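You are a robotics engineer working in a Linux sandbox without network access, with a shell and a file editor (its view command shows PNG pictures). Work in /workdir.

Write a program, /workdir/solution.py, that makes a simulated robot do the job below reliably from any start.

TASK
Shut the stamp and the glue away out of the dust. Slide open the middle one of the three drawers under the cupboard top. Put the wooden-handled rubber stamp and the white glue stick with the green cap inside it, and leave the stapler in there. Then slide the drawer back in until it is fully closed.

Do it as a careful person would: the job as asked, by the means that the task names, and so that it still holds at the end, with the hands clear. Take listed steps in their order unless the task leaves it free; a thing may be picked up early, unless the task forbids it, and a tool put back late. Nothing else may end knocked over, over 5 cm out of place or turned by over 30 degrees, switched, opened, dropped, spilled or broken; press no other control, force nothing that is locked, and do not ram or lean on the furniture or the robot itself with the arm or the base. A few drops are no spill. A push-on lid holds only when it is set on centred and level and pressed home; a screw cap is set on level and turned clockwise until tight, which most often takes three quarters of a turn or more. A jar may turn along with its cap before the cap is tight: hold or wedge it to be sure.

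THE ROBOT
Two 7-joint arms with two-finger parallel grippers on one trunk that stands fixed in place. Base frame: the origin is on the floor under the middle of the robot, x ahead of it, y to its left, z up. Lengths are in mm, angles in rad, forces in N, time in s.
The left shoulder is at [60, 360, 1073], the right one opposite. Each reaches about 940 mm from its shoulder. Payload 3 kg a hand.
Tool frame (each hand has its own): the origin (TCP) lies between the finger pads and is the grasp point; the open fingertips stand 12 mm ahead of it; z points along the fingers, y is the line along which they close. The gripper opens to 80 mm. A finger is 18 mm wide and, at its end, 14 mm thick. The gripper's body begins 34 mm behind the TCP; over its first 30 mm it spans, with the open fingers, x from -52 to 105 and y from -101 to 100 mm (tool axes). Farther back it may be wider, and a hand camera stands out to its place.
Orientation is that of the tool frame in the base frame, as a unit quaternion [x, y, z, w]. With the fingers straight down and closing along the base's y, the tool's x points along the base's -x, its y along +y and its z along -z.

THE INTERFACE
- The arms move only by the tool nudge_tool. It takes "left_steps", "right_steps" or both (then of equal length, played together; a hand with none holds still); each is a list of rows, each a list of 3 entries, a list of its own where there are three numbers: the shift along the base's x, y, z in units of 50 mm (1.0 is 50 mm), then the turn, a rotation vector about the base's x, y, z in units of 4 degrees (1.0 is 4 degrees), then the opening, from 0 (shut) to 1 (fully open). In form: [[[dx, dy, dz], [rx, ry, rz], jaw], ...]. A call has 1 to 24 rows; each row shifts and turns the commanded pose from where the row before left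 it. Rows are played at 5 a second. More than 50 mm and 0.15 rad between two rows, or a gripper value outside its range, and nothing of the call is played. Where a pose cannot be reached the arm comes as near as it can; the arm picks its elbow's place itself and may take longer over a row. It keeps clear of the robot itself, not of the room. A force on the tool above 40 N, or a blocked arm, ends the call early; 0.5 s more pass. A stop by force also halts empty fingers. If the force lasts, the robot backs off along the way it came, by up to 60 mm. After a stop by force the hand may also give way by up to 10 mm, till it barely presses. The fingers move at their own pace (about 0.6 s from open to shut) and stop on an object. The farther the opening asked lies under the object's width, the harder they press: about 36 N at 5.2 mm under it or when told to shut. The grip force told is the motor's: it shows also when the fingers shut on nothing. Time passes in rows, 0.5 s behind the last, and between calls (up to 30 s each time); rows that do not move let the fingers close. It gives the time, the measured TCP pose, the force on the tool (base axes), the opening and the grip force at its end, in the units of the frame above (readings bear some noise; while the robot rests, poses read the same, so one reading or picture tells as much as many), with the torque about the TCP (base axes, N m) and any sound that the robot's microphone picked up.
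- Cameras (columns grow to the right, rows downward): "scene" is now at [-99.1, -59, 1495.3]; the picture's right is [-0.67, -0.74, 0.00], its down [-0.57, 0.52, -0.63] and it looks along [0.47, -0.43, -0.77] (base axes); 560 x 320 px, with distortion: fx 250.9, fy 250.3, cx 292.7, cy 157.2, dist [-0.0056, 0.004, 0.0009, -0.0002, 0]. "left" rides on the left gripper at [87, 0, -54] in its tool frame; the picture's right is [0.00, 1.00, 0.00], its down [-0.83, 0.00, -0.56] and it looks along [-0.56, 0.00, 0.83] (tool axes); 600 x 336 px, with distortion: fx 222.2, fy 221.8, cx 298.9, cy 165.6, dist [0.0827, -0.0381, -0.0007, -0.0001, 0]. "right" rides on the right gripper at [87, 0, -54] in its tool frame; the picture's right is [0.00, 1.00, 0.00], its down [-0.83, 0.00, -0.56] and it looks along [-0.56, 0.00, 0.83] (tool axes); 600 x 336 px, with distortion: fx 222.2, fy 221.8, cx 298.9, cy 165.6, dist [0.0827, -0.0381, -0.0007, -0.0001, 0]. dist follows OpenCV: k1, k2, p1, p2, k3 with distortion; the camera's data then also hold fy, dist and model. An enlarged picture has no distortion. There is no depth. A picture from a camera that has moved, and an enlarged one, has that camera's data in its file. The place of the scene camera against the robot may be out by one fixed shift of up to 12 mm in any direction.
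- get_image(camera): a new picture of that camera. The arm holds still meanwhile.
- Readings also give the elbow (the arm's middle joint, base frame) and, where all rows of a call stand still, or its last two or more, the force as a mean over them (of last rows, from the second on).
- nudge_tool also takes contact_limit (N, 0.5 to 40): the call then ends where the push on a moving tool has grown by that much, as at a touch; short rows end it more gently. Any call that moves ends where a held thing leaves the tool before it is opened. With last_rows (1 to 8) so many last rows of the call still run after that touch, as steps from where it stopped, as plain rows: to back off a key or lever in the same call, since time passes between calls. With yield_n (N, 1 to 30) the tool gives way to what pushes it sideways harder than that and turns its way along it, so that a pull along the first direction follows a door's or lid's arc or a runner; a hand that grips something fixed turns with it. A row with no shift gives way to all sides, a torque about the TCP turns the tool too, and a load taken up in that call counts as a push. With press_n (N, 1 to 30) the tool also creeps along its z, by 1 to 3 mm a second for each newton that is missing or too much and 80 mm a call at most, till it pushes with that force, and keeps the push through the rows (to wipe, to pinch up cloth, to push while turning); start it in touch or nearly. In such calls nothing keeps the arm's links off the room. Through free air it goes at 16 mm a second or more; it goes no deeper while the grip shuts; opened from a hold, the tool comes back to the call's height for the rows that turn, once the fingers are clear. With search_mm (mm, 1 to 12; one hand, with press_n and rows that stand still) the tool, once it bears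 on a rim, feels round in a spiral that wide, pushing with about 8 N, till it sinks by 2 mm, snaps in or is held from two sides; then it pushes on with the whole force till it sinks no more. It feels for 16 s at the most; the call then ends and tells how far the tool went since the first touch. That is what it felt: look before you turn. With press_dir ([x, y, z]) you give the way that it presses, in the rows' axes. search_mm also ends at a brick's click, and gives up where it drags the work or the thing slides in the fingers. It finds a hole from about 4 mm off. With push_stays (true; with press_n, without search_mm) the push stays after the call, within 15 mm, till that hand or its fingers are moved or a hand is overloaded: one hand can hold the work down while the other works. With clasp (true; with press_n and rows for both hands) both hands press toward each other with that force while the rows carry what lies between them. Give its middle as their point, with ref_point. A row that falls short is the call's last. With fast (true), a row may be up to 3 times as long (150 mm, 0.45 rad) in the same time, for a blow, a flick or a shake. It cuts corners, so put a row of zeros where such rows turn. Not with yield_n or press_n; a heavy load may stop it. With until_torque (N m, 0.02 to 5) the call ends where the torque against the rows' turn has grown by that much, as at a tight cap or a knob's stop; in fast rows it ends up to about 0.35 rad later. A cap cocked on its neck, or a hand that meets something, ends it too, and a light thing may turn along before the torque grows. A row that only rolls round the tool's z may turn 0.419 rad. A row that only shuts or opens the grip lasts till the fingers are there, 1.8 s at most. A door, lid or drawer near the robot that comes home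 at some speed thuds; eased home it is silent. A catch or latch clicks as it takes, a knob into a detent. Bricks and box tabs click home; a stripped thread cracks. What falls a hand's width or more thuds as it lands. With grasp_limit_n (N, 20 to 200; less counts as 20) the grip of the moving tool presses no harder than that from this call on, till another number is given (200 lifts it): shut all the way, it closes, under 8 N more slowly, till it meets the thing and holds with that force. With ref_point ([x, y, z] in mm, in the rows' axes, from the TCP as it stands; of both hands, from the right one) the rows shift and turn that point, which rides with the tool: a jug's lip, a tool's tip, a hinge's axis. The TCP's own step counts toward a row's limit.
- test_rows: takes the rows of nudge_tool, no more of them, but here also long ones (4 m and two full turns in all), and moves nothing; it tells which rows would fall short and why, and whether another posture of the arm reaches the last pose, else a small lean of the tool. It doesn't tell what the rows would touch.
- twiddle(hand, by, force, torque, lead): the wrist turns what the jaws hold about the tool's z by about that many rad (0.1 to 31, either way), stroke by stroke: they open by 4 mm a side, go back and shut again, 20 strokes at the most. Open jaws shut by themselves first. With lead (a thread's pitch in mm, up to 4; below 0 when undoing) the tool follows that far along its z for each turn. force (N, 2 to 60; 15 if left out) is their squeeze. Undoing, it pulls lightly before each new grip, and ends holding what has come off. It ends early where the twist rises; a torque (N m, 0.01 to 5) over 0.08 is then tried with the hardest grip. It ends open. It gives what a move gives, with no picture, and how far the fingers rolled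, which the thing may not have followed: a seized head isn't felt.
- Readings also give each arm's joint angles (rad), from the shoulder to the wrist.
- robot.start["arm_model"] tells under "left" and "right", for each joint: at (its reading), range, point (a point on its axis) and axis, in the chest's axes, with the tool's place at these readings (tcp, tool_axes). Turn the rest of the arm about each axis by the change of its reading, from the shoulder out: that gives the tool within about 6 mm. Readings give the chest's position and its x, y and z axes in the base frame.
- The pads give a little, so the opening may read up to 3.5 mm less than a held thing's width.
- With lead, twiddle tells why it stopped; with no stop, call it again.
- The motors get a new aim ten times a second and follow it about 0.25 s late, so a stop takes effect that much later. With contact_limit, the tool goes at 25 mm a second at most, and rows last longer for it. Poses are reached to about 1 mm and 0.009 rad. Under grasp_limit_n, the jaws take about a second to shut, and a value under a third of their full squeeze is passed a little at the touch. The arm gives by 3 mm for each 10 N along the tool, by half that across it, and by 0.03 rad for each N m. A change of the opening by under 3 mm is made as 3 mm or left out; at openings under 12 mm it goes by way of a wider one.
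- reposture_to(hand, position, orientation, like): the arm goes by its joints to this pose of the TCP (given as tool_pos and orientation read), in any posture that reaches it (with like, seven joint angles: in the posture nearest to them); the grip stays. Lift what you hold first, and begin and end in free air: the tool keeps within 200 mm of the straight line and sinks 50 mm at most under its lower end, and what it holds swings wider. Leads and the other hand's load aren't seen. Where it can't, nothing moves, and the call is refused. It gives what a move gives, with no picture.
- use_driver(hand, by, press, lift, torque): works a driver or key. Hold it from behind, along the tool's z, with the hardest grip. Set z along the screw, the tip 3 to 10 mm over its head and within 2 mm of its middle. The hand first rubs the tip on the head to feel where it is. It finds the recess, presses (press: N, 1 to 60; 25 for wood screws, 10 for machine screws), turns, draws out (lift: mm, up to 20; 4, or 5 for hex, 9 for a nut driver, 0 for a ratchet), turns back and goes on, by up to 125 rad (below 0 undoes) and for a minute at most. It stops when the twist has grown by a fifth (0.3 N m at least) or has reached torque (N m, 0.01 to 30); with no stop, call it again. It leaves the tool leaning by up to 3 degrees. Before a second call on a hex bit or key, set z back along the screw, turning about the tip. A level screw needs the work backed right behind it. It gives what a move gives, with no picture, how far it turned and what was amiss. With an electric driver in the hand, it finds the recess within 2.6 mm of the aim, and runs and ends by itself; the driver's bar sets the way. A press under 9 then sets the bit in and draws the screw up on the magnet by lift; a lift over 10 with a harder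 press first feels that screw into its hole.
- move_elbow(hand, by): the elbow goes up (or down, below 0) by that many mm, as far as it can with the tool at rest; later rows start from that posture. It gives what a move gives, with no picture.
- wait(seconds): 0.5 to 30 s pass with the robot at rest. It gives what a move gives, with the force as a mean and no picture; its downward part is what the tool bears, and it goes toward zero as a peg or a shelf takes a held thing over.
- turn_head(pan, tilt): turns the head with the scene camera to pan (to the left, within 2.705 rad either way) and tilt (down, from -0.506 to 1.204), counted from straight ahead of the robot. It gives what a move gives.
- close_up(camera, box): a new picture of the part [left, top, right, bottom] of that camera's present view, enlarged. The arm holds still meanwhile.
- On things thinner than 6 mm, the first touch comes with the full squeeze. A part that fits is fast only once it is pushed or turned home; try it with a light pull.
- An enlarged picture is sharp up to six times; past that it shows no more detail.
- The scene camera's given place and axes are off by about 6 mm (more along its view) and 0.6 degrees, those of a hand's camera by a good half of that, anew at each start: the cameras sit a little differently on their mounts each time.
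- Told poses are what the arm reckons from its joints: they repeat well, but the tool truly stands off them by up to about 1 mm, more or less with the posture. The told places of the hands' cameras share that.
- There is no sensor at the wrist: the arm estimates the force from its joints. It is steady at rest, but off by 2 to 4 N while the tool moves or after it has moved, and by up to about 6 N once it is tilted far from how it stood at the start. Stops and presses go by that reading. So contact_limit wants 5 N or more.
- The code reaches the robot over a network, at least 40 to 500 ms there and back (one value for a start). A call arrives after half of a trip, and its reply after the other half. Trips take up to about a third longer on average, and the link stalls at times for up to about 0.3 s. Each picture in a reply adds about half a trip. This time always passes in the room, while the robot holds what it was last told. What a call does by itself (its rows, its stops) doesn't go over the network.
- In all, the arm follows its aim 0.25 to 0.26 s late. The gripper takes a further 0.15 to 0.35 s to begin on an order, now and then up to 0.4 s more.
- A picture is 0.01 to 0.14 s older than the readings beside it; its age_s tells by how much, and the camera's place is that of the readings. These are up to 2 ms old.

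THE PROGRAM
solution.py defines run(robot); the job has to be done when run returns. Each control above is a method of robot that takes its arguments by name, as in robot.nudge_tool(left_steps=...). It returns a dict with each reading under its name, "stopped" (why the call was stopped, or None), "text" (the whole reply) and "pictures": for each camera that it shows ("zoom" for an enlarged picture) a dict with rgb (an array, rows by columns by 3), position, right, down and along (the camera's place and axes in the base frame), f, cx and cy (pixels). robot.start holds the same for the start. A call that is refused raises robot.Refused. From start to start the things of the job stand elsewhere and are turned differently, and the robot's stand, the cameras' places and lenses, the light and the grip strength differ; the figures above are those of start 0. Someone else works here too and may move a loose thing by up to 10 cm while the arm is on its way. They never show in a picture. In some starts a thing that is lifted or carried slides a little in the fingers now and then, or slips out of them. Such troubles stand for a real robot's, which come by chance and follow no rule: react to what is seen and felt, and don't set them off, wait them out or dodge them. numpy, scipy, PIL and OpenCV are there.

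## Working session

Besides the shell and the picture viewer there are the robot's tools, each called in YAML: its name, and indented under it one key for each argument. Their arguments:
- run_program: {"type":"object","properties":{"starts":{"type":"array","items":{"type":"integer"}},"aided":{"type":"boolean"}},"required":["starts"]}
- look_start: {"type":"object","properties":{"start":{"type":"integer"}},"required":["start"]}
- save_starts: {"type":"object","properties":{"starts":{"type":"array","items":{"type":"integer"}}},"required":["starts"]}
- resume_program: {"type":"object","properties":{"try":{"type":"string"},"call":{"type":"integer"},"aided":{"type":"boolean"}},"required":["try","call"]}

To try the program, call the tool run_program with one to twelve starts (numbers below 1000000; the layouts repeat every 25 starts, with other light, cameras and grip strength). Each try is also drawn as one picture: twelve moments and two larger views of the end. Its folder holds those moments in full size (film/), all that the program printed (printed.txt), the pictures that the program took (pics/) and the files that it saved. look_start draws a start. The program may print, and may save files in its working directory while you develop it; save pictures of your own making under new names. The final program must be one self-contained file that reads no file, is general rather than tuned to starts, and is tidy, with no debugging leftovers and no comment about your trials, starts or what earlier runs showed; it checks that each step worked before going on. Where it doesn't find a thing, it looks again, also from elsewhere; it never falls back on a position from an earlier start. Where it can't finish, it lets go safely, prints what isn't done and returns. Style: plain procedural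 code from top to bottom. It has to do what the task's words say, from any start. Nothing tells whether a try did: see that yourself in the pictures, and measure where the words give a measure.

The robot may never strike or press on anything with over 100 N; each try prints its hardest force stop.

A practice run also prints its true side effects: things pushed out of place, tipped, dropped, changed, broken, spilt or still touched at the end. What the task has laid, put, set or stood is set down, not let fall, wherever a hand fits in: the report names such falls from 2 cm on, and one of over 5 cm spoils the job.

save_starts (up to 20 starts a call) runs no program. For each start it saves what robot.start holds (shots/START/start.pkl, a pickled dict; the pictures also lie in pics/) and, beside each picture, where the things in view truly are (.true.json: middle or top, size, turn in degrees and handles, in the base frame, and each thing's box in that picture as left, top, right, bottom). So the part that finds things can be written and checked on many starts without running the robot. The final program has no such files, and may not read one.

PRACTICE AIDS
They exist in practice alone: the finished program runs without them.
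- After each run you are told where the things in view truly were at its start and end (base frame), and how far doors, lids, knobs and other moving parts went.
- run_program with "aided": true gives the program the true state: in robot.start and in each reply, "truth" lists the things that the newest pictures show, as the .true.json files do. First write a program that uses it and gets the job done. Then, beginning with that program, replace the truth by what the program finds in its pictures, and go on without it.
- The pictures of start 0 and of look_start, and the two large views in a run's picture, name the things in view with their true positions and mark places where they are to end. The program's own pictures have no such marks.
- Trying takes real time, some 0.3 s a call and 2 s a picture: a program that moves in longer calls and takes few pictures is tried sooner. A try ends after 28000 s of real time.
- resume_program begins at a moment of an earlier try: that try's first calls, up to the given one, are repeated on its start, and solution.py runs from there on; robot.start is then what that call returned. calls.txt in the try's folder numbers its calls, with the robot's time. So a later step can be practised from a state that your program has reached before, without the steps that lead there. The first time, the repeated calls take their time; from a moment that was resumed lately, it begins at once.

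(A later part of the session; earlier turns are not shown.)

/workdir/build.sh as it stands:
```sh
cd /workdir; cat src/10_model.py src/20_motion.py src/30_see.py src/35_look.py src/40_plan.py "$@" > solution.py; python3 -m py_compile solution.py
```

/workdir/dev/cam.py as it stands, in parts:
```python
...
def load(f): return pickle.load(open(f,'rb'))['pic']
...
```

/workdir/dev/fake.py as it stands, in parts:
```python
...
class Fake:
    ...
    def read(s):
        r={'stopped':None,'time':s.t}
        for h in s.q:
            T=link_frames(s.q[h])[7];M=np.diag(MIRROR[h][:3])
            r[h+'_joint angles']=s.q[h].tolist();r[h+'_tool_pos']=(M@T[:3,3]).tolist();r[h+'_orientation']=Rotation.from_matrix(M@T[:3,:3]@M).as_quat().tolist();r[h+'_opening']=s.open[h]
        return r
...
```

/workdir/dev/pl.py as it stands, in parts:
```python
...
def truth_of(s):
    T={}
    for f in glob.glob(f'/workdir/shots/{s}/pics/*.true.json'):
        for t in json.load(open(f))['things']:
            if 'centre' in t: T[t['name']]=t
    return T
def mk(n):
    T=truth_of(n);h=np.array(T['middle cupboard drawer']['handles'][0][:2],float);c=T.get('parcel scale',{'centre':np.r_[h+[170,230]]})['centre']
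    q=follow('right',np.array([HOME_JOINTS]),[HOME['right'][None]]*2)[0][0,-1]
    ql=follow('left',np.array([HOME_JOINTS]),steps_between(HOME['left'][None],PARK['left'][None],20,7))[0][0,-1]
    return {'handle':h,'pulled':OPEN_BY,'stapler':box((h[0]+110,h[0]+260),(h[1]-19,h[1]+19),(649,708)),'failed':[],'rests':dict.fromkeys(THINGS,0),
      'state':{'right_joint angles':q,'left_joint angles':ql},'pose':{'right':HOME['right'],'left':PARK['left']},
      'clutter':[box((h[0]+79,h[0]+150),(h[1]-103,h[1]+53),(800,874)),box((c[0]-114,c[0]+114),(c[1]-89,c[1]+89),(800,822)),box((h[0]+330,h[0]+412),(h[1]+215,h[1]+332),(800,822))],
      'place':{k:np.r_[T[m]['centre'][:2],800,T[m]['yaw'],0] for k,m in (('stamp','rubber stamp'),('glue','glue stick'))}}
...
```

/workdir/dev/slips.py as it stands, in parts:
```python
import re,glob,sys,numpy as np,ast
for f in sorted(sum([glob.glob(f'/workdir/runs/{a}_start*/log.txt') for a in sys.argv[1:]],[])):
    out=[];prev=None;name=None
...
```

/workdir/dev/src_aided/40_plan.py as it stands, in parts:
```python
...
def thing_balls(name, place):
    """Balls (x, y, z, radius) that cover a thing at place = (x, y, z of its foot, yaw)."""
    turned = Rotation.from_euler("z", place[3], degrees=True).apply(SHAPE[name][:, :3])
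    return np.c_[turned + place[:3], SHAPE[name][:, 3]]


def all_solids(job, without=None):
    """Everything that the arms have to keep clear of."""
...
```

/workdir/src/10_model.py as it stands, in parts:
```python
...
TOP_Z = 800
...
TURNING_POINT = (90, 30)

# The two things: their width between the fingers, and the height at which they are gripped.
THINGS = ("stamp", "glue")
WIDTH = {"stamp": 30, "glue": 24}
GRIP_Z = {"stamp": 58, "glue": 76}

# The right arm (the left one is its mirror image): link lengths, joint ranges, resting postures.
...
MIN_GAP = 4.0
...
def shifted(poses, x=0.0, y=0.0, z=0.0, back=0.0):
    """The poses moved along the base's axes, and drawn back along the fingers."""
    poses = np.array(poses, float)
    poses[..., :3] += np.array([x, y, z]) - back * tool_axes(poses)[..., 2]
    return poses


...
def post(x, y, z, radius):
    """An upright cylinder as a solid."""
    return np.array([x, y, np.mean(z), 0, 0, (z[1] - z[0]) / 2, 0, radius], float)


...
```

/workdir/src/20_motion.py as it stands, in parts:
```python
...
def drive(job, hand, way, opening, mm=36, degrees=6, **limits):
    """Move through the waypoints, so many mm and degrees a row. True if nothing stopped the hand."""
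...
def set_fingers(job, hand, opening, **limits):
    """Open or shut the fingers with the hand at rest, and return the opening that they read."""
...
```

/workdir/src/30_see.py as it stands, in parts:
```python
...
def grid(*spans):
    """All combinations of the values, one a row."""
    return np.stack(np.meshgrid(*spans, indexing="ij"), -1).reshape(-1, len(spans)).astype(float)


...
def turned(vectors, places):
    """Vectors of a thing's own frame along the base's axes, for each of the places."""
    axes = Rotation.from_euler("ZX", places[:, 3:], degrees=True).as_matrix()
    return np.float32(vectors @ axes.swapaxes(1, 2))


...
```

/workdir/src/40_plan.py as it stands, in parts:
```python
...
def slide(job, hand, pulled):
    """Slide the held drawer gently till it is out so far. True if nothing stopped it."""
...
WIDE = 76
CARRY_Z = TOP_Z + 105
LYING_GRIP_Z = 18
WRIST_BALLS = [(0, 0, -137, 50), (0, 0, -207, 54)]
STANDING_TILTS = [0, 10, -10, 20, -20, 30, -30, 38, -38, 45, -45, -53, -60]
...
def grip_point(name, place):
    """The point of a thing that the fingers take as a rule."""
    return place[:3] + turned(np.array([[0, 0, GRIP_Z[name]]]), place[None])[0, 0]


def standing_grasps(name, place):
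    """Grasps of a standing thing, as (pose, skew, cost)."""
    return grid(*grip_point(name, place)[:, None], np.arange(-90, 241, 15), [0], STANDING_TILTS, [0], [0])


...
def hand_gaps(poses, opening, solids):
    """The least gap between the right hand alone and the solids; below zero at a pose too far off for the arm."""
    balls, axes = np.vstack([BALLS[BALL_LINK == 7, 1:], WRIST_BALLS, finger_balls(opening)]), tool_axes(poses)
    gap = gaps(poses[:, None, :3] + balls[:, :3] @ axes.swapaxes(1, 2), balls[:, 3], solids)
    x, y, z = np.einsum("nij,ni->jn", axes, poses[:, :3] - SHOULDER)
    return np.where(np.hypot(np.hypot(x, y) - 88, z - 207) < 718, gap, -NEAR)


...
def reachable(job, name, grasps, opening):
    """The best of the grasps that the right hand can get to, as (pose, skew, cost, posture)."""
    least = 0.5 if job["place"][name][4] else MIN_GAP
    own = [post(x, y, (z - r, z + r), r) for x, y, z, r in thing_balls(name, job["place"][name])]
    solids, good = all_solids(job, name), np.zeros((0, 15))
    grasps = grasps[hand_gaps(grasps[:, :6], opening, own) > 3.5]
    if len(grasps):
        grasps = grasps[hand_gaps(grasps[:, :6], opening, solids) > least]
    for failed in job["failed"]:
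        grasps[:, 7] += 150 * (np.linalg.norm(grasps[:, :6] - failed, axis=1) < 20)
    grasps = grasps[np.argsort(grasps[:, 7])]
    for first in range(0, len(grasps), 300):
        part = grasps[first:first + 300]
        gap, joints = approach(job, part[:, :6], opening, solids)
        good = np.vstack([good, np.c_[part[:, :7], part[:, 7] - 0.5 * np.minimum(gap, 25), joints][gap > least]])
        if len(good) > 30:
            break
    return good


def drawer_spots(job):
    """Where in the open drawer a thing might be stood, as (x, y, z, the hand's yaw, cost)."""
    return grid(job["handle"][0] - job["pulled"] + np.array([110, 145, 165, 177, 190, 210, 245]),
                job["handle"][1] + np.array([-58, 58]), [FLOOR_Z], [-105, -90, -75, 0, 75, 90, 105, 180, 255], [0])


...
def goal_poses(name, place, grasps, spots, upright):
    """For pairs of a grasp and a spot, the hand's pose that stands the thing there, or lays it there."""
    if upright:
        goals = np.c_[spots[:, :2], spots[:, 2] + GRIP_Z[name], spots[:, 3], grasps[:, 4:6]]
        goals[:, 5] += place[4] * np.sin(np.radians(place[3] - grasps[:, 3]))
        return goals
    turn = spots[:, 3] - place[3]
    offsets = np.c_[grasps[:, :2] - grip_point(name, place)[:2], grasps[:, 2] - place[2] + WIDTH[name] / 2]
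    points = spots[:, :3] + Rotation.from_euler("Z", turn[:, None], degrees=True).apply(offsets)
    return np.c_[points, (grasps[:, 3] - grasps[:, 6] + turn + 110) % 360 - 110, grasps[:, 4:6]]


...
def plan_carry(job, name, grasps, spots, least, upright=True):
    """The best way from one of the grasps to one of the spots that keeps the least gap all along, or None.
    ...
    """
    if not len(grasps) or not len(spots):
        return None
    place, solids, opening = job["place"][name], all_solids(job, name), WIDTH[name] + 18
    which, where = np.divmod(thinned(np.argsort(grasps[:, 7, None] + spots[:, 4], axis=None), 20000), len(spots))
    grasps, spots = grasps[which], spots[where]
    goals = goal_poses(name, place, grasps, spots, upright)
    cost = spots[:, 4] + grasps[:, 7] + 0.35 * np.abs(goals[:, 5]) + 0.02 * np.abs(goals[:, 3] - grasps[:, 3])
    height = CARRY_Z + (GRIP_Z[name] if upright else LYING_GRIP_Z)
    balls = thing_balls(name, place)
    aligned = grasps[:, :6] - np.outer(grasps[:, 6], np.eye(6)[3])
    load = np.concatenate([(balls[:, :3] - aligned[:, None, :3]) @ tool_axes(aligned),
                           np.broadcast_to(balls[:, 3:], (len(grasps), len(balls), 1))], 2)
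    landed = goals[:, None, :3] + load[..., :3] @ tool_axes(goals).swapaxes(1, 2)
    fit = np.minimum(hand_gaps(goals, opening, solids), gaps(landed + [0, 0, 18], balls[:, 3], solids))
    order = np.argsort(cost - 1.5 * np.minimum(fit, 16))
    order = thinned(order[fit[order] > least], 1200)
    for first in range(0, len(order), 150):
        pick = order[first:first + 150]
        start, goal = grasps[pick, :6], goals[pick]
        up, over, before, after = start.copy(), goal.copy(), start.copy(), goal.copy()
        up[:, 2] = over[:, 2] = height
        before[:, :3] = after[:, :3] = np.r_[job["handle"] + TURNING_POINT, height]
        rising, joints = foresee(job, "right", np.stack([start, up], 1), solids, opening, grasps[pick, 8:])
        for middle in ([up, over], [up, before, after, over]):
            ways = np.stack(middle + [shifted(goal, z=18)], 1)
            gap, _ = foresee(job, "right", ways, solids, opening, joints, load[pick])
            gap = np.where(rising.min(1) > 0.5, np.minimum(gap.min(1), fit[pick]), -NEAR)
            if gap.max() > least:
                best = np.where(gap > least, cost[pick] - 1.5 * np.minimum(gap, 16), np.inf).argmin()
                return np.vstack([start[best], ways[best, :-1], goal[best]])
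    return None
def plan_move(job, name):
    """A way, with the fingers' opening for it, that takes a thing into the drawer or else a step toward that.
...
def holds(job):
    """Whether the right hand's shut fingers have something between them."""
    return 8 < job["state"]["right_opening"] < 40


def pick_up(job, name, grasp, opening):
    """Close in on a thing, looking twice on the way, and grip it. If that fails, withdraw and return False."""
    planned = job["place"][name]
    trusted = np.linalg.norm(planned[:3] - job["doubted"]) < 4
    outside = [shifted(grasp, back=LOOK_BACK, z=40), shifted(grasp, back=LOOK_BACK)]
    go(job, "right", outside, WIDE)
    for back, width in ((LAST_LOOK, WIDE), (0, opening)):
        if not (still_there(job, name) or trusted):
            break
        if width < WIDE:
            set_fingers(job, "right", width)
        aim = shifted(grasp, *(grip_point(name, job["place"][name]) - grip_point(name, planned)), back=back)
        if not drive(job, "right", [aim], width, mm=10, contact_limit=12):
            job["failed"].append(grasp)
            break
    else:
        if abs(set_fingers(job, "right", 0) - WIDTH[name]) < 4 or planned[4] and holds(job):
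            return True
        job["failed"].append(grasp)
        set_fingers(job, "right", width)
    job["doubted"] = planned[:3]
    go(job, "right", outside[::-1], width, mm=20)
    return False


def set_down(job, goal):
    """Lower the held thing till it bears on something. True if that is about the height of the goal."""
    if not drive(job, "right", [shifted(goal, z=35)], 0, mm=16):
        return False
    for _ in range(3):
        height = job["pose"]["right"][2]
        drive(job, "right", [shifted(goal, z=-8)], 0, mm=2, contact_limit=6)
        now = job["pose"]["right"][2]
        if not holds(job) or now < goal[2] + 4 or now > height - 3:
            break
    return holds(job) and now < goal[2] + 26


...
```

```bash
cd /workdir && cat dev/pl.py dev/p4.py dev/smoke.py dev/fake.py dev/mp.py; for r in runs/018_* runs/019_*; do echo $r; cat $r/printed.txt; done
```

```text
"""Planner-only harness."""
import sys,os,time,json,glob,pickle
for f in ('10_model','20_motion','30_see','35_look','40_plan'): exec(open(f'/workdir/src/{f}.py').read())
np.set_printoptions(precision=1,suppress=True,linewidth=220)
def truth_of(s):
    T={}
    for f in glob.glob(f'/workdir/shots/{s}/pics/*.true.json'):
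        for t in json.load(open(f))['things']:
            if 'centre' in t: T[t['name']]=t
    return T
def mk(n):
    T=truth_of(n);h=np.array(T['middle cupboard drawer']['handles'][0][:2],float);c=T.get('parcel scale',{'centre':np.r_[h+[170,230]]})['centre']
    q=follow('right',np.array([HOME_JOINTS]),[HOME['right'][None]]*2)[0][0,-1]
    ql=follow('left',np.array([HOME_JOINTS]),steps_between(HOME['left'][None],PARK['left'][None],20,7))[0][0,-1]
    return {'handle':h,'pulled':OPEN_BY,'stapler':box((h[0]+110,h[0]+260),(h[1]-19,h[1]+19),(649,708)),'failed':[],'rests':dict.fromkeys(THINGS,0),
      'state':{'right_joint angles':q,'left_joint angles':ql},'pose':{'right':HOME['right'],'left':PARK['left']},
      'clutter':[box((h[0]+79,h[0]+150),(h[1]-103,h[1]+53),(800,874)),box((c[0]-114,c[0]+114),(c[1]-89,c[1]+89),(800,822)),box((h[0]+330,h[0]+412),(h[1]+215,h[1]+332),(800,822))],
      'place':{k:np.r_[T[m]['centre'][:2],800,T[m]['yaw'],0] for k,m in (('stamp','rubber stamp'),('glue','glue stick'))}}
def topple(job,k,rng):
    h=job['handle'];o=job['place'][k]
    for _ in range(500):
        a=rng.uniform(0,360);r=rng.uniform(0,90);b=np.radians(rng.uniform(0,360));p=np.r_[0,0,800+WIDTH[k]/2,a,90]
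        p[:2]=o[:2]+r*np.array([np.cos(b),np.sin(b)])-thing_balls(k,p)[:,:2].mean(0)
        b=thing_balls(k,p)
        if gaps(b[None,:,:3],b[:,3],job['clutter']+surroundings(job)+thing_solids(job,k))[0]>-3 and 40<b[:,0].min()-h[0] and b[:,0].max()-h[0]<450: return p
exec(open('/workdir/dev/pl.py').read())
_pc=plan_carry
def chain(job,k):
    out=[]
    for step in range(6):
        r=plan_move(job,k)
        if r is None: return out+['FAIL']
        w,o=r;p=job['place'][k];g=w[0].copy();skew=0
        if p[4] and (k=='glue' or np.linalg.norm(grip_point(k,p)[:2]-g[:2])>5):
            skew=(g[3]-p[3]-(90 if k=='glue' else 0)+90)%180-90
        g[3]-=skew
        R=tool_axes(w[-1])@tool_axes(g).T;M=R@Rotation.from_euler('ZX',p[3:],degrees=True).as_matrix();foot=w[-1,:3]+R@(p[:3]-g[:3]);lean=np.degrees(np.arccos(np.clip(M[2,2],-1,1)))
        z=800 if foot[2]>780 else 649;job['rests'][k]+=1
        job['place'][k]=np.r_[foot[:2]+rng.normal(0,2,2),z+(lean>45)*WIDTH[k]/2,np.degrees(np.arctan2(M[1,0],M[0,0]))%360+rng.normal(0,3),90*(lean>45)]
        q=(w[-1]-np.r_[job["handle"],0,0,0,0]).round().astype(int)
        out.append('in' if z<700 else f"{'lay' if lean>45 else 'stand'}(s{skew:.0f},y{w[0,3]:.0f},t{w[0,5]:.0f}>{q[0]},{q[1]},y{q[3]})")
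        if z<700: return out
    return out+['LOOP']
rng=np.random.default_rng(int(sys.argv[1]));tot=[]
for n in map(int,sys.argv[2:]) if sys.argv[2:] else range(20):
  for k in THINGS:
    rng=np.random.default_rng([int(sys.argv[1]),n,len(k)])
    job=mk(n);job['place'].pop('glue' if k=='stamp' else 'stamp');job['place'][k]=p=topple(job,k,rng);t=time.time()
    c=thing_balls(k,p)[:,:2].mean(0);o=chain(job,k);tot.append(len(o) if o[-1]=='in' else 0)
    if len(o)>3 or o[-1]!='in' or sys.argv[2:]: print(n,k,(c-job['handle']).round(),int(p[3]),int(np.linalg.norm(c-SHOULDER[:2])),*o,f'{time.time()-t:.0f}s',flush=True)
print(np.bincount(tot))
"""Kinematic smoke test with stubbed perception. usage: smoke.py [lie=glue] [move=1] starts..."""
import sys,os
exec(open('/workdir/dev/fake.py').read())
for f in ('10_model','20_motion','30_see','35_look','40_plan'): exec(open(f'/workdir/src/{f}.py').read())
opt=dict(a.split('=') for a in sys.argv[1:] if '=' in a);rng=np.random.default_rng(int(opt.get('seed',0)))
W={}
class F2(Fake):
    Refused=ZeroDivisionError
    def __init__(s,n):
        d=pickle.load(open(f'/workdir/shots/{n}/start.pkl','rb'));Fake.__init__(s,d);T=truth_of(n);s.start=s.read();s.held=None;s.log=[]
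        h=W['h']=np.array(T['middle cupboard drawer']['handles'][0][:2]);c=T.get('parcel scale',{'centre':np.r_[h+[170,230]]})['centre']
        W['clutter']=[box((h[0]+79,h[0]+150),(h[1]-103,h[1]+53),(800,874)),box((c[0]-114,c[0]+114),(c[1]-89,c[1]+89),(800,822)),box((h[0]+330,h[0]+412),(h[1]+215,h[1]+332),(800,822))]
        W['place']={k:np.r_[T[m]['centre'][:2],800,T[m]['yaw'],0] for k,m in (('stamp','rubber stamp'),('glue','glue stick'))}
        for k in THINGS:
            if opt.get('lie')==k or opt.get('move')==k:
                for _ in range(200):
                    p=W['place'][k].copy();p[3]=rng.uniform(0,360);a=rng.uniform(0,6.3)
                    if 'lie' in opt: p[2]+=WIDTH[k]/2;p[4]=90
                    else: p[:2]+=rng.uniform(40,100)*np.array([np.cos(a),np.sin(a)])
                    b=thing_balls(k,p);job={'handle':h,'place':W['place']}
                    if gaps(b[None,:,:3],b[:,3],W['clutter']+surroundings(job)+thing_solids(job,k))[0]>8 and 50<b[:,0].min()-h[0] and b[:,0].max()-h[0]<430: W['place'][k]=p;break
                s.log.append(f"{(W['place'][k]-np.r_[h,0,0,0]).round()[[0,1,3]]}")
    def nudge_tool(s,**k):
        r=Fake.nudge_tool(s,**k);R=Rotation.from_quat(r['right_orientation']);p=np.array(r['right_tool_pos'])
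        if 'right_steps' in k:
            shut=k['right_steps'][-1][2]==0
            if shut and s.held is None:
                for n,pl in W['place'].items():
                    Q=Rotation.from_euler('ZX',pl[3:],degrees=True)
                    if np.linalg.norm(thing_balls(n,pl)[:,:3]-p,axis=1).min()<16:
                        foot=pl[:3]
                        if pl[4] and (n=='glue' or np.linalg.norm(grip_point(n,pl)-p)>12):
                            y=R.apply([0,1,0]);sk=(np.degrees(np.arctan2(-y[0],y[1]))-pl[3]-90*(n=='glue')+90)%180-90;Z=Rotation.from_euler('Z',sk,degrees=True);foot=p+Z.apply(foot-p);Q=Z*Q
                        s.held=(n,R.inv().apply(foot-p),R.inv()*Q)
            if s.held:
                n,d,Q=s.held
                if shut: s.open['right']=WIDTH[n]
                else:
                    M=(R*Q).as_matrix();lean=np.degrees(np.arccos(np.clip(M[2,2],-1,1)));foot=p+R.apply(d);z=800 if foot[2]>780 else 649
                    W['place'][n]=np.r_[foot[:2],z+(lean>45)*WIDTH[n]/2,np.degrees(np.arctan2(M[1,0],M[0,0])),90*(lean>45)];s.held=None
                    s.log.append(f"{n[0]}>{'in' if z<700 else 'top'}/{lean:.0f}")
        return s.read()
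def take_view(job): return {}
def spot_drawers(v): return W['h'].copy()
def camera_error(v): return np.zeros(3)
def fit_handle(v,g): return np.array(g)
def still_there(job,n): return True
def search(views,n,x,y,z,*more): return W['place'][n].copy(),np.ones(len(views))*(abs(W['place'][n][2]-z)<30)
def unexplained(v,l,cells,z,s): return np.zeros(cells.shape[:2],bool)
def boxes_round(c,f,z,a): return W['clutter'][:] if a==1500 else [] if a==5000 else [np.r_[c[0,0,0]+120,W['h'][1],679,70,19,30,0,0]]
_travel=travel
def travel(job,h,g):
    r=_travel(job,h,g)
    if not r: job['robot'].log.append(f"NOWAY{(job['pose'][h]-np.r_[job['handle'],0,0,0,0]).round()}" if g[2]==1060 else "x")
    return r
for n in [int(a) for a in sys.argv[1:] if '=' not in a]:
    t=time.time();rb=F2(n);run(rb);print(n,*rb.log,f'sim {rb.t:.0f} cpu {time.time()-t:.0f}')
import time,json,glob,pickle
for f in ('10_model','20_motion','40_plan'): exec(open(f'/workdir/src/{f}.py').read())
np.set_printoptions(precision=1,suppress=True,linewidth=220)
def LOG(*a): pass
class Fake:
    def __init__(s,d):
        s.q={h:np.array(d[h+'_joint angles']) for h in ('left','right')};s.open={'left':80,'right':80};s.t=0
    def read(s):
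        r={'stopped':None,'time':s.t}
        for h in s.q:
            T=link_frames(s.q[h])[7];M=np.diag(MIRROR[h][:3])
            r[h+'_joint angles']=s.q[h].tolist();r[h+'_tool_pos']=(M@T[:3,3]).tolist();r[h+'_orientation']=Rotation.from_matrix(M@T[:3,:3]@M).as_quat().tolist();r[h+'_opening']=s.open[h]
        return r
    def nudge_tool(s,left_steps=None,right_steps=None,**k):
        h='left' if left_steps else 'right';rows=left_steps or right_steps
        r=s.read();p=np.array(r[h+'_tool_pos']);R=Rotation.from_quat(r[h+'_orientation'])
        for d,w,j in rows:
            assert np.linalg.norm(d)<=1 and np.linalg.norm(w)*4<8.59
            p=p+np.array(d)*50;R=Rotation.from_rotvec(np.array(w)*4,degrees=True)*R
            a=Rotation.from_matrix(R.as_matrix()@FINGERS_DOWN).as_euler('ZXY',degrees=True)*[1,1,-1]
            s.q[h]=follow(h,s.q[h][None],[np.r_[p,a][None]])[0][0,0]
            s.open[h]=j*80 if j else (10 if h=='right' else 18);s.t+=.2
        return s.read()
    def reposture_to(s,hand,position,orientation,like):
        s.drift=max(getattr(s,'drift',0),np.abs(s.q[hand]-like).max())
        s.q[hand]=follow(hand,np.array([like]),[np.r_[position,0,0,0][None]]*2)[0][0,-1];return s.read()
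def truth_of(s):
    T={}
    for f in glob.glob(f'/workdir/shots/{s}/pics/*.true.json'):
        for t in json.load(open(f))['things']:
            if 'centre' in t: T[t['name']]=t
    return T
def mkjob(s):
    d=pickle.load(open(f'/workdir/shots/{s}/start.pkl','rb'));T=truth_of(s);rb=Fake(d)
    h=np.array(T['middle cupboard drawer']['handles'][0][:2])
    job={'robot':rb,'state':rb.read(),'pose':{},'handle':h,'pulled':0,'stapler':box((h[0]+110,h[0]+260),(h[1]-19,h[1]+19),(649,708)),
      'clutter':[box((h[0]+82,h[0]+140),(h[1]-100,h[1]+50),(800,872))],
      'place':{n:np.r_[T[m]['centre'][:2],800,T[m]['yaw']] for n,m in (('stamp','rubber stamp'),('glue','glue stick'))}}
    for hd in ('left','right'): job['pose'][hd]=measured_pose(job,hd,np.zeros(6))
    return job
import sys,cv2,numpy as np,pickle
out=sys.argv[1]; cols=int(sys.argv[2]); sc=float(sys.argv[3]); ims=[]
for f in sys.argv[4:]:
    im = pickle.load(open(f,'rb'))['pic']['rgb'][:,:,::-1] if f.endswith('.pkl') else cv2.imread(f)
    im=cv2.resize(im,None,fx=sc,fy=sc,interpolation=cv2.INTER_CUBIC)
    cv2.putText(im,f.split('/')[-1],(5,15),0,0.5,(0,255,255),1); ims.append(im)
H=max(i.shape[0] for i in ims)+4; W=max(i.shape[1] for i in ims)+4
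ims=[cv2.copyMakeBorder(i,0,H-i.shape[0],0,W-i.shape[1],0) for i in ims]
while len(ims)%cols: ims.append(np.zeros_like(ims[0]))
cv2.imwrite(out,np.vstack([np.hstack(ims[i:i+cols]) for i in range(0,len(ims),cols)]))
runs/018_start27
no grasp stamp

 glue [ 879.7 -238.   868.   120.     0.   -45. ]
23.7/[0, 0, -19]/0 23.7/[-1, 1, -44]/0 23.7/[-1, 1, -44]/0 rest+24; 
23.7/[0, 0, -19]/0 23.7/[0, 0, -19]/0 23.7/[0, 0, -19]/0 rest-0; 
23.7/[0, -1, -18]/0 23.7/[1, -1, -19]/0 23.7/[0, -1, -19]/0 rest-1; 
23.7/[0, -1, -19]/0 23.7/[0, 0, -19]/0 23.7/[0, -1, -20]/0 rest-0; 
23.7/[0, 0, -18]/0 23.7/[0, -1, -18]/0 23.7/[0, 0, -18]/0 rest-1; 
runs/018_start4

 stamp [703.5 -45.6 849.  150.    0.  -53. ]
30.0/[1, -1, -11]/0 30.1/[2, 0, -20]/2 30.1/[2, 0, -21]/2 rest+12; 
29.5/[0, 0, -10]/0 29.5/[0, 0, -10]/0 29.5/[0, 0, -10]/0 rest+0; 
  STOP 954.0 7 (right hand): the held thing left the tool;
29.5/[0, 0, -10]/0 0.0/[9, 73, -112]/67 
gone [692.0, 23.0, 826.0] 71

 glue [775.5 -23.2 868.  -15.    0.   45. ]
  STOP 943.8 6 (right hand): the held thing left the tool;
23.9/[0, 0, -18]/0 0.0/[0, 0, -96]/0 
23.9/[1, 0, -19]/0 23.9/[0, 0, -20]/0 23.9/[0, 0, -20]/0 rest-0; 
23.9/[0, 0, -18]/0 23.7/[0, 0, -53]/3 23.7/[0, 0, -53]/3 rest+34 FAILED; 
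23.9/[0, 0, -19]/0 23.9/[-1, 1, -20]/0 23.9/[-1, 0, -20]/0 rest-0; 
23.9/[1, 0, -19]/0 23.7/[-1, 0, -49]/3 23.7/[-1, 0, -49]/3 rest+30 FAILED; 
runs/018_start44
no grasp stamp

 glue [ 744.8 -102.8  868.   135.     0.   -45. ]
23.8/[1, 0, -20]/0 23.8/[1, 0, -20]/0 23.8/[0, 0, -20]/0 rest+1; 
23.8/[0, 0, -18]/0 23.8/[0, -1, -19]/0 23.8/[0, 0, -19]/0 rest-0; 
23.8/[0, -1, -19]/0 23.8/[0, 0, -19]/0 23.8/[-1, 0, -19]/0 rest-0; 
  STOP 973.2 16 (right hand): the held thing left the tool
  SOUND 120.0 ['drive', 'run', '<module>'] ['heard: thud']
23.8/[0, 0, -18]/0 23.8/[-1, 0, -19]/0 0.0/[-83, 33, -160]/91 
gone [656.0, -73.0, 813.0] 90
runs/019_start4

 stamp [703.2 -45.6 849.   60.    0.    0. ]
27.2/[0, 1, -10]/0 27.2/[1, 0, -10]/0 27.0/[0, 1, -10]/0 rest-0; 
27.2/[0, 1, -10]/0 27.0/[0, 0, -10]/0 27.0/[1, 1, -10]/0 rest-1; 
27.2/[1, 0, -10]/1 27.2/[1, 1, -10]/1 27.2/[0, 0, -10]/1 rest-0; 
27.2/[1, 0, -10]/0 27.2/[0, 0, -10]/0 27.0/[0, 0, -10]/0 rest-0; 
27.2/[0, 0, -10]/1 27.2/[0, 0, -10]/1 27.0/[0, 0, -10]/1 rest-0; 
27.0/[0, 0, -10]/0 27.0/[0, -1, -10]/0 26.9/[0, 0, -9]/0 rest-0; 
26.7/[0, 1, -10]/0 26.7/[0, 1, -10]/0 26.7/[1, 1, -10]/0 rest-1; 
27.2/[0, 1, -10]/0 27.2/[0, 1, -10]/0 27.0/[1, 1, -10]/0 rest-0; 
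26.7/[0, -1, -9]/0 26.7/[0, 0, -10]/0 26.6/[0, -1, -10]/0 rest-1; 

 glue [775.2 -23.6 868.  -15.    0.   38. ]
24.1/[0, 0, -19]/0 24.1/[0, 0, -20]/0 24.1/[0, 0, -19]/0 rest+0; 
24.1/[-1, 0, -19]/0 24.1/[0, 1, -19]/0 23.9/[-1, 0, -19]/0 rest-0; 
23.9/[0, 0, -19]/0 23.9/[0, 0, -19]/0 23.9/[0, 0, -20]/0 rest+0; 
23.9/[0, 0, -19]/0 23.9/[0, 0, -19]/0 23.9/[0, 0, -19]/0 rest-0; 
23.9/[1, 0, -19]/0 23.9/[1, 0, -20]/0 23.9/[1, 0, -20]/0 rest-0; 
runs/019_start44

 stamp [ 797.5 -161.8  849.   -90.     0.     0. ]
26.8/[0, 0, -10]/1 26.8/[0, 0, -10]/1 26.8/[0, 0, -10]/1 rest-1; 
26.8/[0, 1, -10]/1 26.6/[0, 1, -9]/1 26.6/[0, 2, -10]/1 rest-1; 
27.3/[0, 0, -10]/1 27.1/[0, 0, -10]/1 27.1/[0, 1, -10]/1 rest-0; 
26.8/[0, 0, -10]/1 26.8/[1, 0, -10]/1 26.6/[0, 0, -10]/1 rest-1; 
27.1/[1, 1, -10]/1 26.8/[0, 1, -10]/1 26.8/[0, 1, -10]/1 rest-1; 
26.8/[0, 0, -10]/1 26.8/[0, -1, -9]/1 26.6/[0, 0, -10]/1 rest-1; 
27.1/[0, 0, -11]/1 27.1/[0, 1, -10]/1 26.8/[0, 0, -10]/1 rest-0; 
27.1/[0, 0, -10]/0 27.1/[0, 0, -10]/0 26.8/[0, 0, -10]/0 rest-0; 
27.1/[0, 0, -10]/1 26.8/[0, 1, -10]/1 26.8/[0, 1, -10]/1 rest-0; 

 glue [ 745.1 -103.   868.   -30.     0.     0. ]
24.0/[0, 0, -19]/0 24.0/[1, 0, -20]/0 24.0/[0, 0, -20]/0 rest+0; 
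24.0/[1, 0, -19]/0 24.0/[1, 0, -19]/0 24.0/[0, 0, -19]/0 rest-0; 
24.0/[0, 0, -19]/0 24.0/[0, 0, -19]/0 24.0/[0, -1, -19]/0 rest-0; 
24.0/[0, 0, -18]/0 24.0/[0, 0, -18]/0 24.0/[0, -1, -19]/0 rest-1; 
24.0/[0, 0, -19]/0 24.0/[0, -1, -19]/0 24.0/[0, 0, -20]/0 rest+0; 
```

```bash
cd /workdir && cat > dev/moved.py <<'E'
import re,glob,sys,json,ast,numpy as np,pickle
exec(open('dev/pl.py').read())
for d in sorted(sum([glob.glob(f'runs/{a}_start*') for a in sys.argv[1:]],[])):
    n=int(d.split('start')[1]);T=truth_of(n%25)
    fs=sorted(glob.glob(d+'/*_survey.pkl'))[:4]+sorted(glob.glob(d+'/*_still_there.pkl'))[:2]
    mx={}
    for f in fs:
        for k,a in pickle.load(open(f,'rb'))['truth'].items():
            if k in T and 'centre' in a and 'drawer' not in k and k!='stapler': mx[k]=max(mx.get(k,0),np.linalg.norm(np.subtract(a['centre'],T[k]['centre'])))
    print(d,{k:round(v) for k,v in mx.items() if v>3},len(mx))
E
python3 dev/moved.py 012 013 014 015 016 017; cat runs/016_start35/calls.txt | head -5
```

```text
runs/012_start2 {} 0
runs/012_start3 {} 0
runs/012_start4 {} 0
runs/012_start5 {} 0
runs/012_start6 {} 0
runs/012_start7 {} 0
runs/013_start10 {} 0
runs/013_start11 {} 0
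runs/013_start12 {} 0
runs/013_start2 {} 0
runs/013_start4 {} 0
runs/013_start5 {} 0
runs/013_start6 {} 0
runs/013_start7 {} 0
runs/013_start8 {} 0
runs/013_start9 {} 0
runs/014_start12 {} 0
runs/014_start17 {} 0
runs/014_start2 {} 0
runs/014_start4 {} 0
runs/014_start5 {} 0
runs/014_start6 {} 0
runs/014_start7 {} 0
runs/014_start8 {} 0
runs/015_start0 {} 5
runs/015_start1 {} 5
runs/015_start9 {} 7
runs/016_start27 {} 6
runs/016_start28 {} 5
runs/016_start35 {} 6
runs/016_start36 {} 6
runs/016_start37 {} 5
runs/016_start38 {} 7
runs/016_start39 {} 5
runs/016_start40 {'glue stick': 247} 5
runs/016_start41 {} 5
runs/016_start42 {} 6
runs/016_start43 {} 8
runs/016_start44 {} 8
runs/017_start27 {} 6
runs/017_start42 {} 6
runs/017_start44 {} 8
1 2.8 s nudge_tool
2 4.3 s nudge_tool
3 5.4 s reposture_to
4 6.1 s nudge_tool
5 6.2 s get_image
```

```bash
cd /workdir && grep -v ' mv ' runs/016_start40/log.txt | cut -c1-170 | grep -v still_there | head -24; cat runs/016_start40/printed.txt; ls runs/016_start40 | head -30
```

```text
10 measure True [ 677.9 -245.8] 0.31
10 handle [ 677.9 -245.8] cam [-4.   3.  -0.6] 0.3102668176197767 [[679.0, -245.0, 705.0]]
54 stapler [ 587.4 -247.3   -0. ] [587.0, -245.0, 665.0]
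63 NOWAY right [ 847.9 -205.8 1010.     0.     0.    20. ] [ 797.9  -95.8 1040.   -70.     0.    -2. ]
66 search survey stamp [ 901.5 -255.   800.   108.     0. ] 0.69 0.68 0.61 err [-0.5  1.   0. ] 0 tilt 0
66 search survey glue [ 768.7 -153.   800.     0.     0. ] 1.01 0.00 1.02 err [ 0.7 -0.   0.5] -71 tilt 0
66 clutter 3 [171.5 281.  811.  115.   77.5  11.    0. ] [121.5 -14.  811.   87.5  40.   11.   90. ] [371.5 276.  811.   57.5  40.   11.   90. ] [119.  -16.5 837.   85.  
72 plan glue ([769.0, -153.0, 876.0, -75.0, 0.0, 0.0], [577.0, -188.0, 725.0, -75.0, 0.0, 0.0])
77 still glue True err [ 1.1 -0.4  0.5] -71 tilt 0
81 still glue True err [ 1.1 -0.8  0.5] -71 tilt 0
86 pick glue True 24.1
99 down True -0.9
114 search look_in_drawer glue [ 576.1 -187.4  649.     0.     0. ] 1.01 1.01 err [ 0.1 -0.4  0.5] -71 tilt 0
114 stapler [ 582.4 -244.8    0. ] [587.0, -245.0, 665.0]
124 NOWAY right [ 847.9 -205.8 1010.     0.     0.    20. ] [ 797.9  -95.8 1040.   -70.     0.    -2. ]
127 search survey stamp [ 901.9 -255.4  800.   107.     0. ] 0.61 0.66 0.66 err [-0.1  0.6  0. ] -1 tilt 0
127 clutter 3 [171.5 281.  811.  115.   77.5  11.    0. ] [119.  -21.5 811.   80.   37.5  11.   90. ] [371.5 276.  811.   57.5  40.   11.  -90. ] [116.5 -21.5 837.   80. 
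133 plan stamp ([902.0, -255.0, 858.0, 165.0, 0.0, -20.0], [577.0, -304.0, 707.0, 75.0, 0.0, -20.0])
141 still stamp True err [-0.1 -0.6  0. ] 1 tilt 0
145 still stamp True err [-0.1 -1.   0. ] 0 tilt 0
150 pick stamp True 29.6
164 down True 0.5
179 search look_in_drawer stamp [ 576.1 -303.8  649.   193.     0. ] 0.76 0.72 err [-0.9  1.2  0. ] -4 tilt 0
179 stapler [ 584.9 -244.8    0. ] [587.0, -245.0, 665.0]
G in-1; S in+0;   SOUND 209.6 ['drive', 'slide_by_handle', 'shut_drawer'] ['heard: thud']
shut True 0.5 t 225
001_find_drawers.pkl
002_find_drawers.pkl
003_measure_drawer.pkl
004_look_in_drawer.pkl
005_look_in_drawer.pkl
006_survey.pkl
007_survey.pkl
008_survey.pkl
009_still_there.pkl
010_still_there.pkl
011_look_in_drawer.pkl
012_look_in_drawer.pkl
013_survey.pkl
014_survey.pkl
015_survey.pkl
016_still_there.pkl
017_still_there.pkl
018_look_in_drawer.pkl
019_look_in_drawer.pkl
020_measure_drawer.pkl
calls.txt
film
film.png
log.txt
pics
printed.txt
solution.py
```

```bash
cd /workdir && cp -r src dev/src_019 && python3 - <<'E'
import re
p='src/10_model.py';s=open(p).read()
s=s.replace('''# The two things: their width between the fingers, and the height at which they are gripped.
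THINGS = ("stamp", "glue")
WIDTH = {"stamp": 30, "glue": 24}
GRIP_Z = {"stamp": 58, "glue": 76}
''','''# The two things: their width between the fingers, and how far from the foot they can be gripped, the
# surest first. A low grip leaves room for a slide, and the stamp then hangs by its knob.
THINGS = ("stamp", "glue")
WIDTH = {"stamp": 30, "glue": 24}
GRIP_HEIGHTS = {"stamp": (49, 58), "glue": (68, 76, 84)}
GRIP_Z = {"stamp": 58, "glue": 76}
SLIDE = 40
''')
open(p,'w').write(s)
p='src/40_plan.py';s=open(p).read()
s=s.replace('''CARRY_Z = TOP_Z + 105
''','''CARRY_Z = TOP_Z + 74 + SLIDE
''')
s=s.replace('''    return grid(*grip_point(name, place)[:, None], np.arange(-90, 241, 15), [0], STANDING_TILTS, [0], [0])
''','''    grasps = grid(place[:1], place[1:2], GRIP_HEIGHTS[name], np.arange(-90, 241, 15), [0], STANDING_TILTS, [0], [0])
    grasps[:, 7] = 5 * (grasps[:, 2] - GRIP_HEIGHTS[name][0]) + 0.3 * np.abs(grasps[:, 5]) * (name == "stamp")
    grasps[:, 2] += place[2]
    return grasps
''')
s=s.replace('''    for first in range(0, len(grasps), 300):
        part = grasps[first:first + 300]''','''    for first in range(0, len(grasps), 900):
        part = grasps[first:first + 900]''')
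s=s.replace('''        goals = np.c_[spots[:, :2], spots[:, 2] + GRIP_Z[name], spots[:, 3], grasps[:, 4:6]]
''','''        along = (grasps[:, :3] - place[:3]) @ turned(np.array([[0, 0, 1]]), place[None])[0, 0]
        goals = np.c_[spots[:, :2], spots[:, 2] + along, spots[:, 3], grasps[:, 4:6]]
''')
s=s.replace('''    height = CARRY_Z + (GRIP_Z[name] if upright else LYING_GRIP_Z)
''','''    heights = CARRY_Z + goals[:, 2] - spots[:, 2]
''')
s=s.replace('''        up[:, 2] = over[:, 2] = height
        before[:, :3] = after[:, :3] = np.r_[job["handle"] + TURNING_POINT, height]
''','''        up[:, 2] = over[:, 2] = before[:, 2] = after[:, 2] = heights[pick]
        before[:, :2] = after[:, :2] = job["handle"] + TURNING_POINT
''')
s=s.replace('''        if abs(set_fingers(job, "right", 0) - WIDTH[name]) < 4 or planned[4] and holds(job):''','''        if -7 < set_fingers(job, "right", 0) - WIDTH[name] < 4 or planned[4] and holds(job):''')
s=s.replace('''    """Lower the held thing till it bears on something. True if that is about the height of the goal."""
    if not drive(job, "right", [shifted(goal, z=35)], 0, mm=16):
        return False
    for _ in range(3):
        height = job["pose"]["right"][2]
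        drive(job, "right", [shifted(goal, z=-8)], 0, mm=2, contact_limit=6)
''','''    """Lower the held thing till it bears on something. True if that is at the goal, allowing for a slide."""
    if not drive(job, "right", [shifted(goal, z=SLIDE + 5)], 0, mm=16):
        return False
    for _ in range(4):
        height = job["pose"]["right"][2]
        drive(job, "right", [shifted(goal, z=-8)], 0, mm=2.5, contact_limit=6)
''')
s=s.replace("return holds(job) and now < goal[2] + 26","return holds(job) and now < goal[2] + SLIDE")
open(p,'w').write(s)
E
cat > dev/p10.py <<'E'
exec(open('/workdir/dev/pl.py').read())
for n in map(int,sys.argv[1:]) if sys.argv[1:] else range(20):
    job=mk(n);out=[];t=time.time()
    for k in sorted(THINGS,key=lambda k:job['place'][k][0]):
        for i in range(3):
            r=plan_move(job,k)
            if r is None: out.append(k[0]+' NONE');break
            w,o=r;q=w[-1]-np.r_[job['handle'],0,0,0,0]
            out.append(f"{k[0]} h{w[0,2]-800:.0f} y{w[0,3]:.0f} t{w[0,5]:.0f} >{'in' if q[2]<790 else 'rest'} {q[0]:.0f},{q[1]:.0f} y{q[3]:.0f} n{len(w)};")
            job['place'][k]=np.r_[w[-1,:2],649 if q[2]<790 else 800,job['place'][k][3]+w[-1,3]-w[0,3],0]
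            if q[2]<790: break
    print(n,*out,f'{time.time()-t:.0f}s',flush=True)
E
export OMP_NUM_THREADS=1; (python3 dev/p10.py 0 1 2 3 4 5 6 7 8 9 > /tmp/a.txt &  python3 dev/p10.py 10 11 12 13 14 15 16 17 18 19 > /tmp/b.txt; wait); cat /tmp/a.txt /tmp/b.txt
```

```text
0 g h68 y90 t0 >in -101,-58 y90 n4; s h58 y30 t10 >in -88,58 y105 n4; 3s
1 s h49 y120 t0 >in -101,-58 y90 n4; g h68 y120 t-38 >in -113,58 y-75 n4; 3s
2 g h68 y120 t-38 >in -88,-58 y105 n4; s h58 y30 t45 >rest 258,40 y-30 n4; s h49 y-90 t0 >in -101,58 y-90 n4; 3s
3 g h68 y-15 t0 >in -101,58 y-90 n4; s h58 y150 t-20 >in -88,-58 y105 n4; 2s
4 s h49 y150 t0 >in -101,-58 y90 n4; g h68 y-90 t-38 >in -101,58 y-90 n4; 4s
5 s h49 y135 t0 >in -101,-58 y90 n4; g h68 y120 t-38 >in -101,58 y-75 n4; 3s
6 g h68 y75 t0 >in -101,-58 y90 n4; s h58 y30 t-10 >in -101,58 y-75 n4; 4s
7 s h58 y150 t-10 >in -101,-58 y105 n4; g h68 y195 t-38 >in -113,58 y-75 n4; 2s
8 s h49 y210 t0 >in -101,-58 y90 n4; g h68 y135 t-38 >in -113,58 y-75 n4; 3s
9 s h49 y120 t0 >in -101,-58 y90 n4; g h68 y-90 t-38 >in -101,58 y-90 n4; 4s
10 s h58 y75 t10 >in -101,-58 y90 n4; g h68 y165 t-38 >in -101,58 y-75 n4; 2s
11 g h68 y45 t0 >in -101,-58 y90 n4; s h58 y165 t-10 >in -101,58 y-90 n4; 3s
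12 g h68 y15 t0 >in -101,-58 y90 n4; s h58 y-30 t38 >rest 298,0 y-30 n4; s h49 y-30 t0 >in -101,58 y-90 n4; 4s
13 g h68 y105 t0 >in -101,-58 y90 n4; s h58 y45 t-10 >in -101,58 y-90 n4; 4s
14 s h49 y-90 t0 >in -101,58 y-90 n4; g h68 y135 t-38 >in -88,-58 y105 n4; 3s
15 g h68 y90 t0 >in -101,-58 y90 n4; s h58 y195 t-20 >in -88,58 y-105 n4; 2s
16 g h68 y90 t0 >in -101,-58 y90 n4; s h58 y210 t-10 >in -88,58 y-90 n4; 3s
17 g h68 y105 t-38 >in -88,-58 y105 n4; s h58 y195 t-45 >rest 258,20 y210 n4; s h49 y-90 t0 >in -101,58 y-90 n4; 3s
18 g h68 y0 t0 >in -101,-58 y90 n4; s h58 y180 t-20 >in -101,58 y-75 n4; 2s
19 g h68 y150 t0 >in -101,-58 y90 n4; s h58 y180 t-20 >in -101,58 y-75 n4; 3s
```

```bash
cd /workdir && cat > dev/p11.py <<'E'
exec(open('/workdir/dev/pl.py').read())
GRIP_HEIGHTS['stamp']=(44,46.5,49)
for n in map(int,sys.argv[1:]) if sys.argv[1:] else range(20):
    job=mk(n);k='stamp'
    first=job['place']['glue'][0]<job['place']['stamp'][0]
    if first: job['place']['glue']=np.r_[job['handle']+[-101,-58],649,0,0]
    g=reachable(job,k,standing_grasps(k,job['place'][k]),WIDE)
    out=[]
    for h,t in sorted({(a[2]-800,a[5]) for a in g},key=lambda a:(abs(a[1]),a[0])):
        s=g[(g[:,2]==h+800)&(g[:,5]==t)]
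        r=''
        for least in (7,3):
            if plan_carry(job,k,s,drawer_spots(job),least) is not None: r=f'!{least}';break
        out.append(f'{h:.0f}/{t:.0f}{r}')
    print(n,(job['place'][k][:2]-job['handle']).round(),*out,flush=True)
E
export OMP_NUM_THREADS=1; (python3 dev/p11.py 0 2 3 6 7 10 11 > /tmp/a.txt &  python3 dev/p11.py 12 13 15 16 17 18 19 > /tmp/b.txt; wait); cat /tmp/a.txt /tmp/b.txt
```

```text
0 [352.  45.] 44/-53 46/-53 49/-53 44/-60 46/-60 49/-60
2 [351. 137.]
3 [282. -48.]
6 [202. -47.] 49/0
7 [244.  17.]
10 [282. -26.] 44/-53 46/-53 49/-53
11 [277.  28.] 49/0 44/-53 46/-53 49/-53
12 [407.  44.]
13 [224.  73.] 49/0 44/-53 46/-53 49/-53 44/-60 46/-60 49/-60
15 [223. -11.]
16 [205. 122.] 44/-53 46/-53 49/-53 44/-60 46/-60 49/-60
17 [339. 170.]
18 [286.  86.] 44/-53 46/-53 49/-53
19 [268. -16.] 49/0 49/-53
```

```bash
cd /workdir && python3 - <<'E'
p='src/40_plan.py';s=open(p).read()
s=s.replace('''    least = 0.5 if job["place"][name][4] else MIN_GAP
    own = [post(x, y, (z - r, z + r), r) for x, y, z, r in thing_balls(name, job["place"][name])]
    solids, good = all_solids(job, name), np.zeros((0, 15))
    grasps = grasps[hand_gaps(grasps[:, :6], opening, own) > 3.5]
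    if len(grasps):
''','''    solids, good, least = all_solids(job, name), np.zeros((0, 15)), MIN_GAP
    if job["place"][name][4]:
        own = [post(x, y, (z - r, z + r), r) for x, y, z, r in thing_balls(name, job["place"][name])]
        grasps, least = grasps[hand_gaps(grasps[:, :6], opening, own) > 3.5], 0.5
    if len(grasps):
''')
open(p,'w').write(s)
E
sed -i "s/(44,46.5,49)/(49,)/" dev/p11.py
export OMP_NUM_THREADS=1; (python3 dev/p11.py 0 2 3 6 7 10 11 > /tmp/a.txt &  python3 dev/p11.py 12 13 15 16 17 18 19 > /tmp/b.txt; wait); cat /tmp/a.txt /tmp/b.txt; (python3 dev/p10.py 0 1 2 3 4 5 6 7 8 9 > /tmp/a.txt &  python3 dev/p10.py 10 11 12 13 14 15 16 17 18 19 > /tmp/b.txt; wait); cat /tmp/a.txt /tmp/b.txt
```

```text
0 [352.  45.] 49/10 49/-10!7 49/20!3 49/-20!7 49/-30 49/30 49/-38 49/38 49/-45 49/45 49/-53 49/-60
2 [351. 137.] 49/45
3 [282. -48.] 49/20!3 49/-20!7 49/-30 49/30 49/-38 49/38 49/-45
6 [202. -47.] 49/0 49/10 49/-10!7 49/20!3 49/-20!7
7 [244.  17.] 49/10!7 49/-10!7 49/20!7 49/-20!7 49/-30 49/30 49/-38
10 [282. -26.] 49/10!7 49/-10!7 49/20!7 49/-20!7 49/-30 49/-38 49/38 49/45 49/-45 49/-53
11 [277.  28.] 49/0 49/10 49/-10!7 49/20!3 49/-20!7 49/-30 49/30 49/-38 49/38 49/-45 49/45 49/-53
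12 [407.  44.] 49/30 49/38 49/45
13 [224.  73.] 49/0 49/10 49/-10!7 49/20!3 49/-20!7 49/-30 49/30 49/-38 49/38 49/-45 49/-53 49/-60
15 [223. -11.] 49/-20!7
16 [205. 122.] 49/10 49/-10!7 49/20!3 49/-20!7 49/-30 49/30 49/-38 49/38 49/-45 49/45 49/-53 49/-60
17 [339. 170.] 49/-45
18 [286.  86.] 49/20!3 49/-20!7 49/-30 49/30 49/-38 49/38 49/-45 49/-53
19 [268. -16.] 49/0 49/10 49/-10!7 49/20!3 49/-20!7 49/-30 49/30 49/-38 49/38 49/-45 49/-53
0 g h68 y90 t0 >in -101,-58 y90 n4; s h49 y195 t-10 >in -101,58 y-75 n4; 4s
1 s h49 y120 t0 >in -101,-58 y90 n4; g h68 y60 t10 >in -101,58 y75 n4; 3s
2 g h68 y15 t10 >in -101,58 y75 n4; s h49 y30 t45 >rest 238,80 y60 n4; s h49 y150 t0 >in -101,-58 y90 n4; 4s
3 g h68 y15 t0 >in -101,-58 y90 n4; s h49 y150 t-20 >in -101,58 y-75 n4; 3s
4 s h49 y150 t0 >in -101,-58 y90 n4; g h68 y105 t10 >in -101,58 y105 n4; 4s
5 s h49 y135 t0 >in -101,-58 y90 n4; g h68 y-60 t10 >in -101,58 y75 n4; 3s
6 g h68 y90 t0 >in -101,-58 y90 n4; s h49 y15 t-10 >in -101,58 y-75 n4; 4s
7 s h49 y150 t-10 >in -101,-58 y105 n4; g h68 y210 t-30 >in -88,58 y-105 n4; 2s
8 s h49 y210 t0 >in -101,-58 y90 n4; g h68 y75 t10 >in -101,58 y75 n4; 3s
9 s h49 y120 t0 >in -101,-58 y90 n4; g h68 y75 t10 >in -101,58 y75 n4; 4s
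10 s h49 y75 t10 >in -101,-58 y90 n4; g h68 y195 t-30 >in -88,58 y-105 n4; 2s
11 g h68 y60 t-10 >in -101,-58 y75 n4; s h49 y150 t-10 >in -101,58 y-90 n4; 5s
12 g h68 y15 t0 >in -101,-58 y90 n4; s h49 y-30 t38 >rest 298,0 y-30 n4; s h49 y-30 t0 >in -101,58 y-90 n4; 5s
13 g h68 y105 t0 >in -101,-58 y90 n4; s h49 y45 t-10 >in -101,58 y-90 n4; 4s
14 s h49 y-90 t0 >in -101,58 y-90 n4; g h68 y135 t-10 >in -101,-58 y105 n4; 3s
15 g h68 y-90 t0 >in -101,58 y-90 n4; s h49 y150 t-20 >in -101,-58 y75 n4; 2s
16 g h68 y90 t0 >in -101,-58 y90 n4; s h49 y210 t-10 >in -101,58 y-90 n4; 3s
17 g h68 y-75 t10 >in -101,58 y75 n4; s h49 y195 t-45 >rest 258,20 y210 n4; s h49 y60 t0 >in -101,-58 y90 n4; 4s
18 g h68 y0 t0 >in -101,-58 y90 n4; s h49 y165 t-20 >in -101,58 y-75 n4; 2s
19 g h68 y150 t0 >in -101,-58 y90 n4; s h49 y165 t-10 >in -101,58 y-75 n4; 4s
```

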